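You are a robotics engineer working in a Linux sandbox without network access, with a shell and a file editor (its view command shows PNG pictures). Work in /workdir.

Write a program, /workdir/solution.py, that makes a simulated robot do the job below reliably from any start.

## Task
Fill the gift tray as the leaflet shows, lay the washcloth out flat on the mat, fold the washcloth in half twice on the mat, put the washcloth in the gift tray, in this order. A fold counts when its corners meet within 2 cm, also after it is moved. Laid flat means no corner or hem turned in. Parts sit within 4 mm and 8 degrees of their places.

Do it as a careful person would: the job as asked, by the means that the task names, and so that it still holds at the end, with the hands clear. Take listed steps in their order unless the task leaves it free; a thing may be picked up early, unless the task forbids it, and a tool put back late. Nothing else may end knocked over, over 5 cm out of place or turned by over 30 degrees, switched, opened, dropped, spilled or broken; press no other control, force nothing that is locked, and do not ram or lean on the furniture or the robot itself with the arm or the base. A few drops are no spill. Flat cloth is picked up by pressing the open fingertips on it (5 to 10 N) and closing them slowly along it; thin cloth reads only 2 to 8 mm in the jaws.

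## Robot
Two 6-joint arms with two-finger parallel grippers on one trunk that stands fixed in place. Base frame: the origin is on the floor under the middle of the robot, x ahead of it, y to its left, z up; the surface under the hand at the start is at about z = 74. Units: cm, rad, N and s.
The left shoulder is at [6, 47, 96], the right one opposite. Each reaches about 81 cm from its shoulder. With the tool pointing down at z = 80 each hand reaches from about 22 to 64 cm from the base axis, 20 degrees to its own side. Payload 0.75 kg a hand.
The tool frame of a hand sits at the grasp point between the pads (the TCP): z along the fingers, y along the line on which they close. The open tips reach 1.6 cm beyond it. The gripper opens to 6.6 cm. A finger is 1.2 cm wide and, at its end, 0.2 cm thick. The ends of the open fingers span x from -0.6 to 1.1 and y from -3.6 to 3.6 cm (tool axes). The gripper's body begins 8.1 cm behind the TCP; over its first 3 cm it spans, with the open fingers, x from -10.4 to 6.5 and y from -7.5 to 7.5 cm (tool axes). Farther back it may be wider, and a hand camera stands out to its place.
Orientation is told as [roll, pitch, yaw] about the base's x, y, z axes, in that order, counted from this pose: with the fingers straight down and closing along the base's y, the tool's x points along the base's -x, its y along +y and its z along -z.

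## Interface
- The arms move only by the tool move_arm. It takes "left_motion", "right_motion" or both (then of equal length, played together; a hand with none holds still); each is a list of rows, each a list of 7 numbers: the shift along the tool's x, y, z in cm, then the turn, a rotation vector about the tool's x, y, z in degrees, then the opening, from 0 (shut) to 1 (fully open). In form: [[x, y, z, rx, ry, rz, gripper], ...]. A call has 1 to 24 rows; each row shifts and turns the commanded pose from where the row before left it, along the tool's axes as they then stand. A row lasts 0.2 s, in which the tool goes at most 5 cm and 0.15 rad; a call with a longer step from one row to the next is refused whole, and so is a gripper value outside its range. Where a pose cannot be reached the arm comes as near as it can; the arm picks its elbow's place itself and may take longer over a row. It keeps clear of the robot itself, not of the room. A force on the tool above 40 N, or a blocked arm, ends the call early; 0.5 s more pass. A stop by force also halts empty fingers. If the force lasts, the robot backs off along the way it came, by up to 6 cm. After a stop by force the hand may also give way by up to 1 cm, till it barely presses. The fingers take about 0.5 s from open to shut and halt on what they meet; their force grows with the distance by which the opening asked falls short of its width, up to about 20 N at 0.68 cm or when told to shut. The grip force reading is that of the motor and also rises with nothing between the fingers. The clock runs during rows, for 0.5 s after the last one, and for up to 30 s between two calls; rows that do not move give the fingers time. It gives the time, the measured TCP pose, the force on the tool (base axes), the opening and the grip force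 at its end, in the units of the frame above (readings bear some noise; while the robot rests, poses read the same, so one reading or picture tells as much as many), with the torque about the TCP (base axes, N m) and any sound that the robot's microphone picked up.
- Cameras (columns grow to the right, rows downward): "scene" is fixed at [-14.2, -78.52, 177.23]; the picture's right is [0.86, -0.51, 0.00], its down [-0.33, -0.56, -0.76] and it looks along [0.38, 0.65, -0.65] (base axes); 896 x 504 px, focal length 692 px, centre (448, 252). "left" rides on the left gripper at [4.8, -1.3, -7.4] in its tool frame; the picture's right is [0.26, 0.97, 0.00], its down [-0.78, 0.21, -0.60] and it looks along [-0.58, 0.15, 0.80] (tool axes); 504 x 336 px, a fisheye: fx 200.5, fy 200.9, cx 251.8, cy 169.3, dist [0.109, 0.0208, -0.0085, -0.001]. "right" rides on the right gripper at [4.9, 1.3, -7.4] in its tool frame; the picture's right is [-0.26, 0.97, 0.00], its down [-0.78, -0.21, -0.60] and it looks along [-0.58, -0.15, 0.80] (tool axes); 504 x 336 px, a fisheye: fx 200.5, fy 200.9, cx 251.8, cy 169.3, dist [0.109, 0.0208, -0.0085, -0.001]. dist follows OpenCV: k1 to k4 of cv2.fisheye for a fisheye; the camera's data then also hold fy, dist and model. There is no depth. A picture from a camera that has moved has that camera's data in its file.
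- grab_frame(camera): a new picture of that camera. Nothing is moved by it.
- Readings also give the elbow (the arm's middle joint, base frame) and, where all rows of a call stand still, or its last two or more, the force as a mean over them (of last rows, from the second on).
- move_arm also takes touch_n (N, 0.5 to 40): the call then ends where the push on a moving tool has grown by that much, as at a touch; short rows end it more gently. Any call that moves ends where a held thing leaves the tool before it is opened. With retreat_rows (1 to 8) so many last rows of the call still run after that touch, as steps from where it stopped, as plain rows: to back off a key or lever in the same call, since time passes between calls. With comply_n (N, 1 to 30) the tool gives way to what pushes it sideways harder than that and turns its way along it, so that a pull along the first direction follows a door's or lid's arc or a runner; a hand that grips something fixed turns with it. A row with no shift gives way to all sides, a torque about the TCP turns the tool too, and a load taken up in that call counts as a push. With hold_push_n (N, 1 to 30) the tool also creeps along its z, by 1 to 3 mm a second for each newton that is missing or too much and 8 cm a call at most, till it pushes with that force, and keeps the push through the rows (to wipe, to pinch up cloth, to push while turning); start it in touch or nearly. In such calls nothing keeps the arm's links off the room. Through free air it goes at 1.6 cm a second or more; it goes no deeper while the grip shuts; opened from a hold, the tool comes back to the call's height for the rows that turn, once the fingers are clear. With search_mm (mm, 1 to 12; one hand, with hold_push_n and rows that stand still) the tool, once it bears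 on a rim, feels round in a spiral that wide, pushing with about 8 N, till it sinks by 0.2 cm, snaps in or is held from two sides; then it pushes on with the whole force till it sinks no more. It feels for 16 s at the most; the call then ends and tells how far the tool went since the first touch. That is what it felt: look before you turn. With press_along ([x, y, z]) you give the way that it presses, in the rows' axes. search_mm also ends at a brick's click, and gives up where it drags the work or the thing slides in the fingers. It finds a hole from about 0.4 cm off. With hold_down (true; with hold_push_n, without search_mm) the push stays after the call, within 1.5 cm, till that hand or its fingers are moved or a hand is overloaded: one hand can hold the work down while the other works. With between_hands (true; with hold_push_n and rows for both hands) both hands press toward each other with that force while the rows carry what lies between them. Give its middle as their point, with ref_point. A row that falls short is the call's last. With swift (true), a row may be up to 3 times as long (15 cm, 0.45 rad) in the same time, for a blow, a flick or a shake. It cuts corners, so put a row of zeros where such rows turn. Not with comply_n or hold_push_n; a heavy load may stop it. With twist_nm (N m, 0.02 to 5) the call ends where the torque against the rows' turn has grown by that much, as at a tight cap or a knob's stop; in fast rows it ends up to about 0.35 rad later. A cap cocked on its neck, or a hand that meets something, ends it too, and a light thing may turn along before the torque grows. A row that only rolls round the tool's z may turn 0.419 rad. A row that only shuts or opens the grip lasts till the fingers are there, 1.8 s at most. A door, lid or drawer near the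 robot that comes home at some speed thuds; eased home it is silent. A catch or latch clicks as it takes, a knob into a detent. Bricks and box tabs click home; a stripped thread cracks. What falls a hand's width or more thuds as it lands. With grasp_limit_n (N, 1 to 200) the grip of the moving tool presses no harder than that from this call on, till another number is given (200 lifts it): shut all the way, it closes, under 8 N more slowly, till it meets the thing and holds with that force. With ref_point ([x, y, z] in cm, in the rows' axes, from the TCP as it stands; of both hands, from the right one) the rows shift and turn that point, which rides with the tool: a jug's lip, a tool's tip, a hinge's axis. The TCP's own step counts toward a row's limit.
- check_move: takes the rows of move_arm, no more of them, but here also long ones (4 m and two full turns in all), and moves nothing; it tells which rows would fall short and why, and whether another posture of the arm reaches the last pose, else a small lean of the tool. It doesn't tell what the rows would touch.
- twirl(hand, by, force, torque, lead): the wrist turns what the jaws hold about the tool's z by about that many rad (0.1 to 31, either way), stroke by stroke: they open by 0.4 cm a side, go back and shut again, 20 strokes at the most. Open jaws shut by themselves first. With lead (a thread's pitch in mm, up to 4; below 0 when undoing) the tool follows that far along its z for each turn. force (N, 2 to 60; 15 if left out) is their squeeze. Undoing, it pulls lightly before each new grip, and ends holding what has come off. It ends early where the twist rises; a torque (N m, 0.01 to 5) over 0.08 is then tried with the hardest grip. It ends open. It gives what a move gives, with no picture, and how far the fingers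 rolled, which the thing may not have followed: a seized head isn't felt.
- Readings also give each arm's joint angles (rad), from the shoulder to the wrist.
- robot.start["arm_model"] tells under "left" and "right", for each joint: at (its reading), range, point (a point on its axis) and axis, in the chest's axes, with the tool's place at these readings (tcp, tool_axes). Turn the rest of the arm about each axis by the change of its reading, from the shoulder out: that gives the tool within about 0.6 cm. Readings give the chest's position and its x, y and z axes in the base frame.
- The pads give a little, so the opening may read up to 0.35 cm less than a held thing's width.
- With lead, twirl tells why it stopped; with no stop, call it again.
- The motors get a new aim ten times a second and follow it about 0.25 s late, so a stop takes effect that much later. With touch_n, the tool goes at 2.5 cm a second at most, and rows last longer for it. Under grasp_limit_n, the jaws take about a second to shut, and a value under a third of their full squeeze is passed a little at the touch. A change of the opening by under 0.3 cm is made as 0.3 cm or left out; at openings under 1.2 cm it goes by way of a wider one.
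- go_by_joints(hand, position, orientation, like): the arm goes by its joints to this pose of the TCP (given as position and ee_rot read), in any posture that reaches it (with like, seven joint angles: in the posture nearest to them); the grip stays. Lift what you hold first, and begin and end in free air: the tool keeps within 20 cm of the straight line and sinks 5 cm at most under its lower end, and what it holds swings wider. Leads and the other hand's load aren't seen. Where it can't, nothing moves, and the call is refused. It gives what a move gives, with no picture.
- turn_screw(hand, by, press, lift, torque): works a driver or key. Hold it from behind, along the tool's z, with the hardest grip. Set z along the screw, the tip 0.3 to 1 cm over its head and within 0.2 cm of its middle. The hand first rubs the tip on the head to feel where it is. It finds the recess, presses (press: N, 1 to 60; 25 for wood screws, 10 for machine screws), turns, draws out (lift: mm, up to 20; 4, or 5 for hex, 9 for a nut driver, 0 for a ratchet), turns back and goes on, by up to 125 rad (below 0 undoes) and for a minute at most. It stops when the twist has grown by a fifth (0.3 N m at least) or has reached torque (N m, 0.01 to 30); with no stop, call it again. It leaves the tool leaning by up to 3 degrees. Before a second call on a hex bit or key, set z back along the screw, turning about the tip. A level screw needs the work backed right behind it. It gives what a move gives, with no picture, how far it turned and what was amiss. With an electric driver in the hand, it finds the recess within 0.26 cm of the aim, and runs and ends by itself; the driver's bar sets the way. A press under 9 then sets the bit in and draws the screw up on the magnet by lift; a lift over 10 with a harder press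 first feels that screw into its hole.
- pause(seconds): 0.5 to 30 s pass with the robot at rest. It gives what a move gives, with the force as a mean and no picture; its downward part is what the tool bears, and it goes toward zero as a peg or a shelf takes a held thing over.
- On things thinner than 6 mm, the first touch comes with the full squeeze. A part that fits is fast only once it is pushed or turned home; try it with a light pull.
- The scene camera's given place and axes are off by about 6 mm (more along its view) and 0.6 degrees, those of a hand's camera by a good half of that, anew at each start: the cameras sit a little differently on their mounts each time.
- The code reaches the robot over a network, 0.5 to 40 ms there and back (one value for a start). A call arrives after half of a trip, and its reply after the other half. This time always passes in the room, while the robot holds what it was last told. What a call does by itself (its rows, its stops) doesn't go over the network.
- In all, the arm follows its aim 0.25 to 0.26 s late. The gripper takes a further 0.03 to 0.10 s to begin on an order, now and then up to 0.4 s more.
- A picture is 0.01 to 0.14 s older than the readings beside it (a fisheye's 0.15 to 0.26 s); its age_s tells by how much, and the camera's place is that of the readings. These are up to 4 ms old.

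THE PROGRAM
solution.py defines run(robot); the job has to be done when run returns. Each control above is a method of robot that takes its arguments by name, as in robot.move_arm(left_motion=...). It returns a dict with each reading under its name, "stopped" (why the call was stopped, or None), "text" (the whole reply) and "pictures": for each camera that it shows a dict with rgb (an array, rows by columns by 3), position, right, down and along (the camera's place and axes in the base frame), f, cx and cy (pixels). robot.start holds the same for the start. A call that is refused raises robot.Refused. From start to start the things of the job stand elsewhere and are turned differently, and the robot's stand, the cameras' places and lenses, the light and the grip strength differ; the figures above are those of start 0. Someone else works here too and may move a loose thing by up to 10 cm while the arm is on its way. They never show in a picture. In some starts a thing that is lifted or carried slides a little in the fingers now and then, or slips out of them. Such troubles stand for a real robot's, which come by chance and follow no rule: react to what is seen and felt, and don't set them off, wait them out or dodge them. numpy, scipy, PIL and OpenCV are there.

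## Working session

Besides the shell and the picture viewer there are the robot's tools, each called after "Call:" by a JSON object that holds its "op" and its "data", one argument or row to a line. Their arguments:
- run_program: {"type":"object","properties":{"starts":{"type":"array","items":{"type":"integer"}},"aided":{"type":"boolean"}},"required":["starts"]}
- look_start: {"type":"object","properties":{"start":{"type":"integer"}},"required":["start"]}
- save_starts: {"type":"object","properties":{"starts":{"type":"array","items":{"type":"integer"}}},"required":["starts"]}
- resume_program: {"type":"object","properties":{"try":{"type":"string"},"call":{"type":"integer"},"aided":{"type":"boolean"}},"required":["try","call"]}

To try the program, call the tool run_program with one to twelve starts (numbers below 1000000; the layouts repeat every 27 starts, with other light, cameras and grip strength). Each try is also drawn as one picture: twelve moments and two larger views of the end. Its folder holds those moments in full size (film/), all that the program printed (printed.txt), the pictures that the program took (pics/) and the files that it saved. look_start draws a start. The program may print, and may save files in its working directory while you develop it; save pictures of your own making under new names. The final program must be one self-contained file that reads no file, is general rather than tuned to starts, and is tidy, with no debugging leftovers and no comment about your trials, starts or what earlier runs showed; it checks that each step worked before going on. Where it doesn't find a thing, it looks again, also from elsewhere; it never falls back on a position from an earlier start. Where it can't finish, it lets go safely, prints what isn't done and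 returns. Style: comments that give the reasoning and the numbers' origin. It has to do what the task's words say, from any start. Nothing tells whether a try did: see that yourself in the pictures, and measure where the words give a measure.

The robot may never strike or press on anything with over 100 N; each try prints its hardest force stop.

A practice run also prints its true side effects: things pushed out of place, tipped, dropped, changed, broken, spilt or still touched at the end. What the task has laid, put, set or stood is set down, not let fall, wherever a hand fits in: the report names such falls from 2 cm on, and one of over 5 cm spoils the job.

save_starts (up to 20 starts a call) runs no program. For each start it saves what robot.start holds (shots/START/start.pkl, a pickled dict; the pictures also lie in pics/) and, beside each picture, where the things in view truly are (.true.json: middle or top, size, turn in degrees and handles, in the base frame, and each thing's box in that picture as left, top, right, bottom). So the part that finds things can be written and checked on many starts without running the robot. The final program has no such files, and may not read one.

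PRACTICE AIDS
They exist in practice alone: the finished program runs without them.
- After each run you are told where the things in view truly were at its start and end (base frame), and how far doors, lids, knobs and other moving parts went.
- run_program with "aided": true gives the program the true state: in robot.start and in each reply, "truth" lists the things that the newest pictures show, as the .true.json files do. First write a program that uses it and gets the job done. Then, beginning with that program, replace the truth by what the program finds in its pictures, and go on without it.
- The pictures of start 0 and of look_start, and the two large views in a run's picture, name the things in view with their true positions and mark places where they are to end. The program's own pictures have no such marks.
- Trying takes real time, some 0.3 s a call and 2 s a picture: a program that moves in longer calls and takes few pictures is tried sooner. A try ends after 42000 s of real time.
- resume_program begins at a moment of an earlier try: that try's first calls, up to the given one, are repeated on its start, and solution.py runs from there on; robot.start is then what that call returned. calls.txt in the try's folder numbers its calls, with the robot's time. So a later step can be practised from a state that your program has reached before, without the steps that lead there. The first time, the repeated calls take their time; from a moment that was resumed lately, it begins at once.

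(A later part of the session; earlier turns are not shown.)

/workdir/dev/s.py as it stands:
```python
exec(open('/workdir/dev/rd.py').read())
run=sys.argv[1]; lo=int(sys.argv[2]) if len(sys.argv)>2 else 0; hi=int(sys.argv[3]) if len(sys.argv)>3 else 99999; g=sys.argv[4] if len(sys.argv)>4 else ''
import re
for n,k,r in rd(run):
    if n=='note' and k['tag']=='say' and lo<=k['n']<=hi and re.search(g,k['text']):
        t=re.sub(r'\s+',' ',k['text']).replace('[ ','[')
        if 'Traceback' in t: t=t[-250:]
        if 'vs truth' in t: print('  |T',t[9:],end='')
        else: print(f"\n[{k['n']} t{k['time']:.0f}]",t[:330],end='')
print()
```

```bash
cd /workdir; python3 dev/s.py 027_start360 30 246 . | cut -c1-200; cat src/d_things.py
```

```text
[44 t42] audit stock tray -0.01,-0.07,-0.07,0d | insert -0.06,0.04,-0.08,0d | card r -0.01,0.04,-0.05,-1d | card -0.00,0.04,-0.05,-1d | soap -0.02,-0.05,-0.29,1d | candle -0.05,-0.08,-0.22,0d | bottle
[44 t42] tray shift [0. -16. 0.]
[47 t54] refit tray [0.02 -0.04 -0. 0. -0. 0.04] 0.91 156  |T  [0.01 -0.11 -0.07] 0.4
[49 t59] take tray [-0. 0.1 0.13] [0.7 -0.1 1. ]
[50 t60] width 0.55 28.0
[62 t79] refit insert [0.51 0.12 0.01 0.02 0.09 -0.52] 0.14 48  |T  [-8.99 2.72 0.12] 2.4
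[62 t79] LOST the insert is no longer where it was
[72 t90] refit insert [-0.02 0.01 -0.06 -0.01 0.14 -0.12] 0.89 307  |T  [-0.01 -0.04 -0.02] 0.2
[75 t93] take insert [-0.08 -0.06 0.01] [-0.1 0.7 1. ]
[76 t94] width 5.74 28.2
[80 t98] refit insert held [-0.02 -0.06 0. -0.3 0.49 0.02] 0.82 254  |T  [-0.05 0.01 -0.04] -0.4
[81 t99] set down insert [-0.18 0.08 -0.05 -0. 0. -0. ] [-3.2 5.2 5.7]
[94 t118] refit insert [0.09 -0.08 0.09 -0.13 0.05 -0.06] 0.89 311  |T  [0.05 -0.05 0.09] 0.3
[96 t120] take insert [-0. 0.08 0.41] [0.4 0.7 1.1]
[97 t122] width 5.74 28.4
[101 t129] refit insert held [0.05 -0.02 -0.04 -0.08 -1.03 -0.01] 0.83 262  |T  [-0.02 -0.1 -0.1 ] -0.5
[101 t129] refit tray [-0.03 0. 0. 0. 0. -0.04] 0.78 99  |T  [-0. -0.05 -0.15] -0.3
[103 t132] way [1. 1. 0.]
[104 t134] sweep [-0.28 -0.28 -0.01] [-0.28 -0.37 0.1 -4.44 3.03 0.09] [0.4 0.3 2. ]
[105 t135] sweep [-0.28 0.5 -0.15] [-0.38 -0. -0.03 -4.71 3.18 0.17] [0.6 1.8 2.6]
[106 t136] sweep [-0.28 0.9 -0.28] [-0.38 0.43 -0.21 -4.28 3.19 0.54] [1.7 2.5 1.9]
[107 t137] sweep [-0.28 1.1 -0.54] [-0.36 0.4 -0.47 -4.72 3.39 0.53] [1.1 1.9 2.4]
[108 t139] sweep [0.5 0.5 -0.7] [0.35 0.6 -0.78 0.27 3.43 -0.06] [3.4 -2.9 -2.5]
[109 t140] sweep [0.75 0.75 -1.07] [0.49 0.49 -0.9 -0.17 3.69 -0.02] [1.4 0.4 6.8]
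[110 t142] sweep [0.49 0.49 -1.2 ] [0.3 0.53 -0.92 0.11 0.39 0.05] [-4. 2.6 3.2]
[111 t143] sweep [0.3 0.53 -2.3 ] [0.02 0.56 -1.38 -0.01 0.21 0.06] [-9.7 5.9 21.1]
[114 t146] refit insert held [-0.02 -0. 0.49 -0.2 5.53 0.16] 0.81 252
[118 t154] refit insert held [0.01 -0.01 0.03 0.02 -0.01 0.05] 0.82 255  |T  [0.06 -0.05 0.06] 0.3
[119 t155] set down insert [-0.2 -0.21 0.03 0. 0. -0. ] [-0.4 -4. 10.5]
[121 t157] LOST the insert would not go into the tray
[137 t181] refit insert [0.06 -0.07 0.03 -0.16 0.16 -0.13] 0.9 314  |T  [0.02 -0.14 0.08] -0.1
[141 t185] take insert [0.26 0.36 -0.93] [-1.9 -3.1 10.4]
[142 t186] LOST the right hand missed the insert
[158 t210] refit insert [0.04 -0.04 -0.01 -0.08 0.04 -0.13] 0.89 309  |T  [0.02 -0.05 0.09] -0.0
[162 t214] take insert [0.03 0.15 -0.03] [1.3 0.2 1.1]
[163 t215] width 5.74 28.2
[167 t222] refit insert held [0.03 -0.01 -0.06 0.03 -0.76 0.27] 0.83 267  |T  [-0.04 -0.16 -0.03] 0.3
[167 t222] refit tray [-0.01 0.01 0. 0. 0. -0.1 ] 0.8 109  |T  [0.03 -0.09 -0.13] 0.0
[171 t227] way [1. 1. 0.]
[172 t228] sweep [-0.28 -0.28 -0.01] [-0.25 -0.4 0.19 -4.68 2.8 -0.19] [-1.2 1. 1.3]
[173 t230] sweep [-0.28 0.5 -0.06] [-0.33 0.03 0.04 -4.56 3.31 0. ] [2.5 0.6 0. ]
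[174 t231] sweep [-0.28 0.9 -0.21] [-0.38 0.31 -0.03 -4.67 3.4 0.41] [0.8 3.1 1. ]
[175 t232] sweep [-0.28 1.1 -0.54] [-0.43 0.52 -0.25 -4.42 3.51 0.8 ] [0.8 3.3 2.8]
[176 t234] sweep [0.5 0.62 -0.5 ] [0.32 0.65 -0.3 0.29 3.57 -0.04] [2. -2.1 -2.6]
[177 t236] sweep [0.75 0.87 -1.07] [0.5 0.64 -0.74 0.09 3.68 0.04] [0.8 0.3 3.4]
[178 t237] sweep [1. 1.12 -1.37] [0.47 0.71 -0.89 0.07 3.96 -0.07] [2. 0.2 7.5]
[179 t238] sweep [0.47 0.71 -1.19] [0.61 0.72 -0.93 -0.26 0.57 -0.14] [-5.7 2.8 8.4]
[180 t239] sweep [0.61 0.72 -2.3 ] [0.49 0.74 -1.31 0.28 0.49 0.07] [-7.3 3. 22. ]
[183 t242] refit insert held [-0.17 -0.01 0.38 -0.23 5.79 -0.2 ] 0.84 269
[187 t250] refit insert held [0. -0.01 0.03 -0.01 -0. 0.07] 0.79 250  |T  [0.01 -0.04 0.05] -0.0
[188 t251] set down insert [-0.08 0.02 -0.07 0.01 0.01 -0. ] [-1.6 -2.8 7.8]
[190 t253] LOST the insert would not go into the tray
[206 t277] refit insert [0.04 -0.06 -0.03 -0.1 0.07 -0.07] 0.88 308  |T  [0.09 -0.08 0.06] -0.0
[210 t280] take insert [0.12 0.03 -0.09] [-0.7 0.7 2.2]
[211 t282] width 5.74 28.3
[215 t289] refit insert held [0.01 -0.01 -0.02 0.19 -0.51 -0.04] 0.85 272  |T  [0. -0.11 -0.11] 0.1
[215 t289] refit tray [-0.02 0.01 0. 0. 0. -0.09] 0.76 107  |T  [-0.02 -0.1 -0.13] 0.2
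[219 t293] way [1. 1. 0.]
[220 t294] sweep [-0.28 -0.28 -0.01] [-0.49 -0.3 0.24 -4.59 3.52 -0.38] [-2. 1.1 0.7]
[221 t296] sweep [-0.28 0.5 -0.01] [-0.41 0.06 0.12 -4.61 3.35 -0.28] [0.1 2.6 -0.3]
[222 t297] sweep [-0.28 0.9 -0.13] [-0.29 0.65 0.08 -4.3 3.05 0.37] [0.5 3.5 -0.6]
[223 t298] sweep [-0.28 1.1 -0.54] [-0.61 0.68 -0.24 -4.59 3.6 0.42] [-1.4 3. 2.5]
[224 t300] sweep [0.5 0.78 -0.49] [0.25 0.87 -0.33 0.27 3.68 -0.07] [3.1 -1.7 -2.1]
[225 t302] sweep [0.75 1.03 -1.07] [0.44 0.81 -0.83 0. 3.77 0.13] [1.6 0.3 1.7]
[226 t303] sweep [0.44 0.81 -1.13] [0.59 0.81 -0.94 -0.16 0.28 -0.06] [-6.1 4.3 8.6]
[227 t304] sweep [0.59 0.81 -2.3 ] [0.15 0.9 -1.38 0.03 0.81 -0.18] [-7.7 5.9 17.9]
[230 t307] refit insert held [-0.06 -0.01 0.45 -0.31 5.11 0.15] 0.84 267
[234 t315] refit insert held [0.01 -0.01 0.03 -0.11 0.03 0.1 ] 0.81 258  |T  [0.02 -0.12 0.14] -0.1
[235 t316] set down insert [-0.21 -0.31 -0.02 -0. -0. -0. ] [0.6 -4.2 10.3]
[237 t318] LOST the insert would not go into the tray
[244 t328] sist(things[shape], lambda: self.pack(shape)) ~~~~~~~~~~~~^^^^^^^^^^^^^^^^^^^^^^^^^^^^^^^^^^^^^^^^^ File "solution.py", line 1603, in persist raise Trouble(f"the {thing.name} could not be h


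# ---------------------------------------------------------------------------
# Finding things: their colours give a rough pose, their edges the exact one
# ---------------------------------------------------------------------------

class Thing:
    """A shape and its pose, which rides with its carrier: a thing, a hand or None."""

    def __init__(self, shape):
        self.shape, self.name = shape, shape.name
        self.carrier = self.offset = self.held_width = None
        self.seated = False

    def settle(self, M, carrier):
        self.carrier, self.offset = carrier, M if carrier is None else inv(carrier.pose) @ M

    def rides_on(self, carrier):
        return self.carrier is carrier or (isinstance(self.carrier, Thing) and self.carrier.rides_on(carrier))

    @property
    def pose(self):
        return self.offset if self.carrier is None else self.carrier.pose @ self.offset

    @property
    def middle(self):
        return apply(self.pose, self.shape.middle)

    @property
    def points(self):
        return apply(self.pose, self.shape.points)


def lean_of(M):
    """Degrees between a pose's z and the vertical."""
    return np.degrees(np.arccos(min(1.0, abs(M[2, 2]))))


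def level_grid(low, high, step, z):
    xs, ys = (np.arange(a, b + step / 2, step) for a, b in zip(low, high))
    return np.stack([*np.meshgrid(xs, ys, indexing="ij"), np.full((len(xs), len(ys)), z)], -1)


def votes(view, colour):
    """For a colour 1, for the bare ground -1, and less against for what may hide it."""
    ground = view.mask("table") | view.mask("mat")
    return np.select([view.mask(colour), ground, view.clear], [1.0, -1.0, -0.4], 0.0)


def candidates(shape, views, area):
    """The likeliest places in an area: spots of the thing's colour and size."""
    found = []
    # From straight above, the lip balm shows nothing but its cap.
    for part in shape.parts if shape is BALM else shape.parts[:1]:
        grid = level_grid(*area, 0.5, TABLE + part.points[:, 2].mean())
        seen = sum(view.at(view.clear, grid) for view in views)
        plan = sum(view.at(view.mask(part.colour), grid) for view in views) / (seen + 0.5)
        sigma = np.sqrt(shape.size[0] * shape.size[1]) / 3 / 0.5
        blurred = [cv2.GaussianBlur(plan, (0, 0), k * sigma, borderType=cv2.BORDER_CONSTANT) for k in (1, 2.5)]
        score = blurred[0] - blurred[1]
        peaks = (score == cv2.dilate(score, disc(6))) & (score > max(0.01, 0.4 * score.max()))
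        found += list(grid[peaks][np.argsort(-score[peaks])[:3]])
    return found


def match(shape, stance, views, centre, radius, yaws, floor):
    """Slides the thing's silhouettes, with a border that counts against, over the
    views' votes. Returns the best agreement (1 at most) and its pose."""
    step = np.clip(shape.size.max() / 40, 0.15, 0.3)
    level = floor + apply(stance, shape.middle)[2]
    half = int((norm(shape.size[:2]) / 2 + shape.size[2] + 1) / step)
    slack = int(radius / step)
    grid = level_grid(centre[:2] - (half + slack) * step, centre[:2] + (half + slack) * step, step, level)
    colours = {part.colour for part in shape.parts} - {None}
    plans = {(view, colour): view.at(votes(view, colour), grid) for view in views for colour in colours}
    best = (-np.inf, None)
    for yaw in yaws:
        M = upright(*centre[:2], floor, yaw) @ stance
        agreement = weight = 0.0
        for (view, colour), plan in plans.items():
            own, other = np.zeros((2, 2 * half + 1, 2 * half + 1), np.uint8)
            for part in shape.parts:
                rays = apply(M, part.corners) - view.eye
                cast = view.eye + rays * ((level - view.eye[2]) / np.minimum(rays[:, 2:], -1.0))
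                cells = np.int32(16 * ((cast[:, :2] - centre[:2]) / step + half)[:, ::-1])
                cv2.fillConvexPoly(own if part.colour == colour else other, cv2.convexHull(cells), 1, shift=4)
            template = (2 * np.float32(own) - cv2.dilate(own, disc(4))) * (1 - other)
            agreement = agreement + cv2.matchTemplate(plan, template, cv2.TM_CCORR)
            weight = weight + cv2.matchTemplate(np.float32(plan != 0), np.abs(template), cv2.TM_CCORR)
        # Half a silhouette is added, so that a glimpse cannot score high.
        score = agreement / (weight + 0.5 * np.abs(template).sum() + 1)
        cell = np.unravel_index(score.argmax(), score.shape)
        if score[cell] > best[0]:
            best = (score[cell], shifted(M, np.r_[(np.array(cell) - slack) * step, 0]))
    return best


def visible_edges(shape, M, view, others):
    """The edges that no part of the thing itself, or of another, hides from a view."""
    edges = shape.edges(apply(inv(M), view.eye))
    points = apply(M, edges[:, :3])
    shown = view.at(view.clear, points) > 0.5
    for other, place in [(shape, M)] + [(thing.shape, thing.pose) for thing in others]:
        eye = apply(inv(place), view.eye)
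        rays = apply(inv(place), points) - eye
        for part in other.parts:
            # Its own parts are shrunk, or they would hide their edges; others grow by their error.
            margin = -0.03 if other is shape else 0.08
            shown &= entry(eye, rays, part.solid + [0, 0, 0, margin]) > 1
    return edges[shown]


# How far a pose may be from the guess (cm and rad): resting on a support, in level
# axes, and held in the jaws, in the tool's axes, where it can slide and swivel.
RESTING = (1.0, 1.0, 0.2, 0.01, 0.01, 0.1)
HELD = (0.5, 0.1, 0.5, 0.015, 0.1, 0.02)
ASKEW = (0.7, 0.7, 0.4, 0.1, 0.1, 0.05)   # with one side on the rim of its seat
PROPPED = (1.0, 1.0, 1.0, 0.15, 0.15, 0.1)   # anyhow on other things


def fit_shape(shape, guess, views, others, reach=5.0, spread=RESTING, axes=None):
    """Fits a shape to the edges in views, from up to `reach` pixels away. Returns
    its pose, the share of its edge points that agree and their number."""
    frame = pose(apply(guess, shape.middle)) if axes is None else axes
    in_frame, change = inv(frame) @ guess, np.eye(4)
    for reach in np.geomspace(reach, 1.5, 4):
        M, sightings, total = frame @ change @ in_frame, [], 0
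        for view in views:
            edges = visible_edges(shape, M, view, others)
            points, pixels, normals = find_edges(view, M, edges, view.smooth, reach, least=7.0)
            sightings.append((view, frame, apply(in_frame, points), pixels, normals))
            total += len(edges)
        change, miss, _ = fit_edges(sightings, change, np.eye(4), spread, reach / 3)
    agreeing = (np.abs(miss) < 0.8).sum()
    return frame @ change @ in_frame, agreeing / (total + 10), agreeing


def facing(view, point, within=60.0):
    return norm(point - view.eye) < within and view.at(view.lens, np.array([point]))[0] > 0.5


def nearest_views(views, point):
    return sorted((view for view in views if facing(view, point)), key=lambda view: norm(view.eye - point))[:4]


def askew_fits(shape, seat, views, others):
    """Scored poses of a part that hangs in its seat, with one side on the rim."""
    fits = []
    for way, rise in itertools.product(range(0, 360, 90 if shape.period else 60), (0.45, 0.8)):
        half = min(np.abs(heading(way)) @ shape.size, shape.size[:2].max()) / 2
        guess = seat @ pose(UP * (POCKET_DEPTH - rise), rot(heading(way + 90) * min(0.45, rise / half)))
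        M, share, _ = fit_shape(shape, guess, views, others, 9.0, ASKEW)
        agreement, _ = match(shape, pose(R=M[:3, :3]), views, M[:3, 3], 0.3, [0], M[2, 3])
        fits.append((agreement + share - 0.1, M))   # in doubt, a part stands straight
    return fits


def propped_fits(shape, rough, views, others):
    """Scored poses of a thing that has fallen onto others, and lies higher and aslant."""
    fits, middle = [], pose(apply(rough, shape.middle))
    slants = [np.zeros(3)] + [0.2 * heading(yaw_of(rough) + turn) for turn in range(0, 360, 90)]
    for lift, slant in itertools.product((1.0, 3.0, 5.0), slants):
        stance = middle @ pose(UP * lift, rot(slant)) @ inv(middle) @ rough
        _, M = match(shape, pose(R=stance[:3, :3]), views, stance[:3, 3], 3.0, [0], stance[2, 3])
        M, share, _ = fit_shape(shape, M, views, others, 9.0, PROPPED)
        agreement, _ = match(shape, pose(R=M[:3, :3]), views, M[:3, 3], 0.3, [0], M[2, 3])
        fits.append((agreement + share - 0.07, M))
    return fits


def search(shape, views, others, area, floors=(TABLE + 0.25,), last=None, seat=None, fallen=False):
    """The pose of a shape somewhere in an area (lowest and highest x, y), or None. Its
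    last known pose, if it stood upright, is always among those tried, and so is its seat."""
    hits, fits = [], []
    if seat is not None and nearest_views(views, seat[:3, 3]):
        fits = askew_fits(shape, seat, nearest_views(views, seat[:3, 3]), others)
    if last is not None and lean_of(last) < 10 and nearest_views(views, last[:3, 3]):
        level = upright(*last[:2, 3], min(floors, key=lambda floor: abs(floor - last[2, 3])), yaw_of(last))
        hits.append((1.0, level, np.eye(4), shape.period, nearest_views(views, last[:3, 3])))
    for centre in candidates(shape, views, area):
        near = nearest_views(views, centre)
        for stance, floor in itertools.product(shape.stances if near else [], floors):
            turns = 180 if shape.period else 360 * (abs(stance[2, 2]) < 0.9)
            agreement, M = match(shape, stance, near, centre, 2 + shape.size.max() / 4, range(0, max(turns, 1), 15), floor)
            hits.append((agreement, M @ inv(stance), stance, turns, near))
            if shape is TRAY:   # nearly square, so a quarter turn may score better by chance
                hits.append((agreement, M @ upright(0, 0, 0, 90), stance, turns, near))
    for _, base, stance, turns, near in sorted(hits, key=lambda hit: -hit[0])[:5]:
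        yaws = yaw_of(base) + (np.arange(-9, 10, 1.5) if turns else np.zeros(1))
        agreement, rough = match(shape, stance, near, base[:3, 3], 1.5, yaws, base[2, 3])
        # A silhouette may be the same after half a turn; inner edges tell which is right.
        for turn in range(0, max(shape.period, 1), 180) if agreement > 0.15 else []:
            M, share, _ = fit_shape(shape, rough @ upright(0, 0, 0, turn), near, others)
            fits.append((agreement + share, M))
    # True poses score 0.3 to 0.65 by colour and 0.6 to 0.95 by edges.
    score, M = max(fits, key=lambda fit: fit[0], default=(0, None))
    if fallen and M is not None and score < 1.3:
        for turn in range(0, max(shape.period, 1), 180):
            fits += propped_fits(shape, M @ upright(0, 0, 0, turn), nearest_views(views, M[:3, 3]), others)
        score, M = max(fits, key=lambda fit: fit[0])
    search.last = (score, 0)
    return M if score > 0.8 else None
```

```bash
cd /workdir; wc -l src/*.py; cat dev/build.sh
```

```text
   441 src/a_core.py
   338 src/b_view.py
    97 src/c_shapes.py
   202 src/d_things.py
   525 src/e_bench.py
   314 src/f_tray.py
   110 src/g_outline.py
   108 src/h_layers.py
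   341 src/h_spread.py
   269 src/i_fold.py
   131 src/j_job.py
  2876 total
#!/bin/bash
cd /workdir; cat src/[a-y]_*.py dev/log.py dev/xc.py "$@" > solution.py; python3 -c "import ast;ast.parse(open('solution.py').read())" && python3 -m pyflakes solution.py 2>/dev/null | head
```

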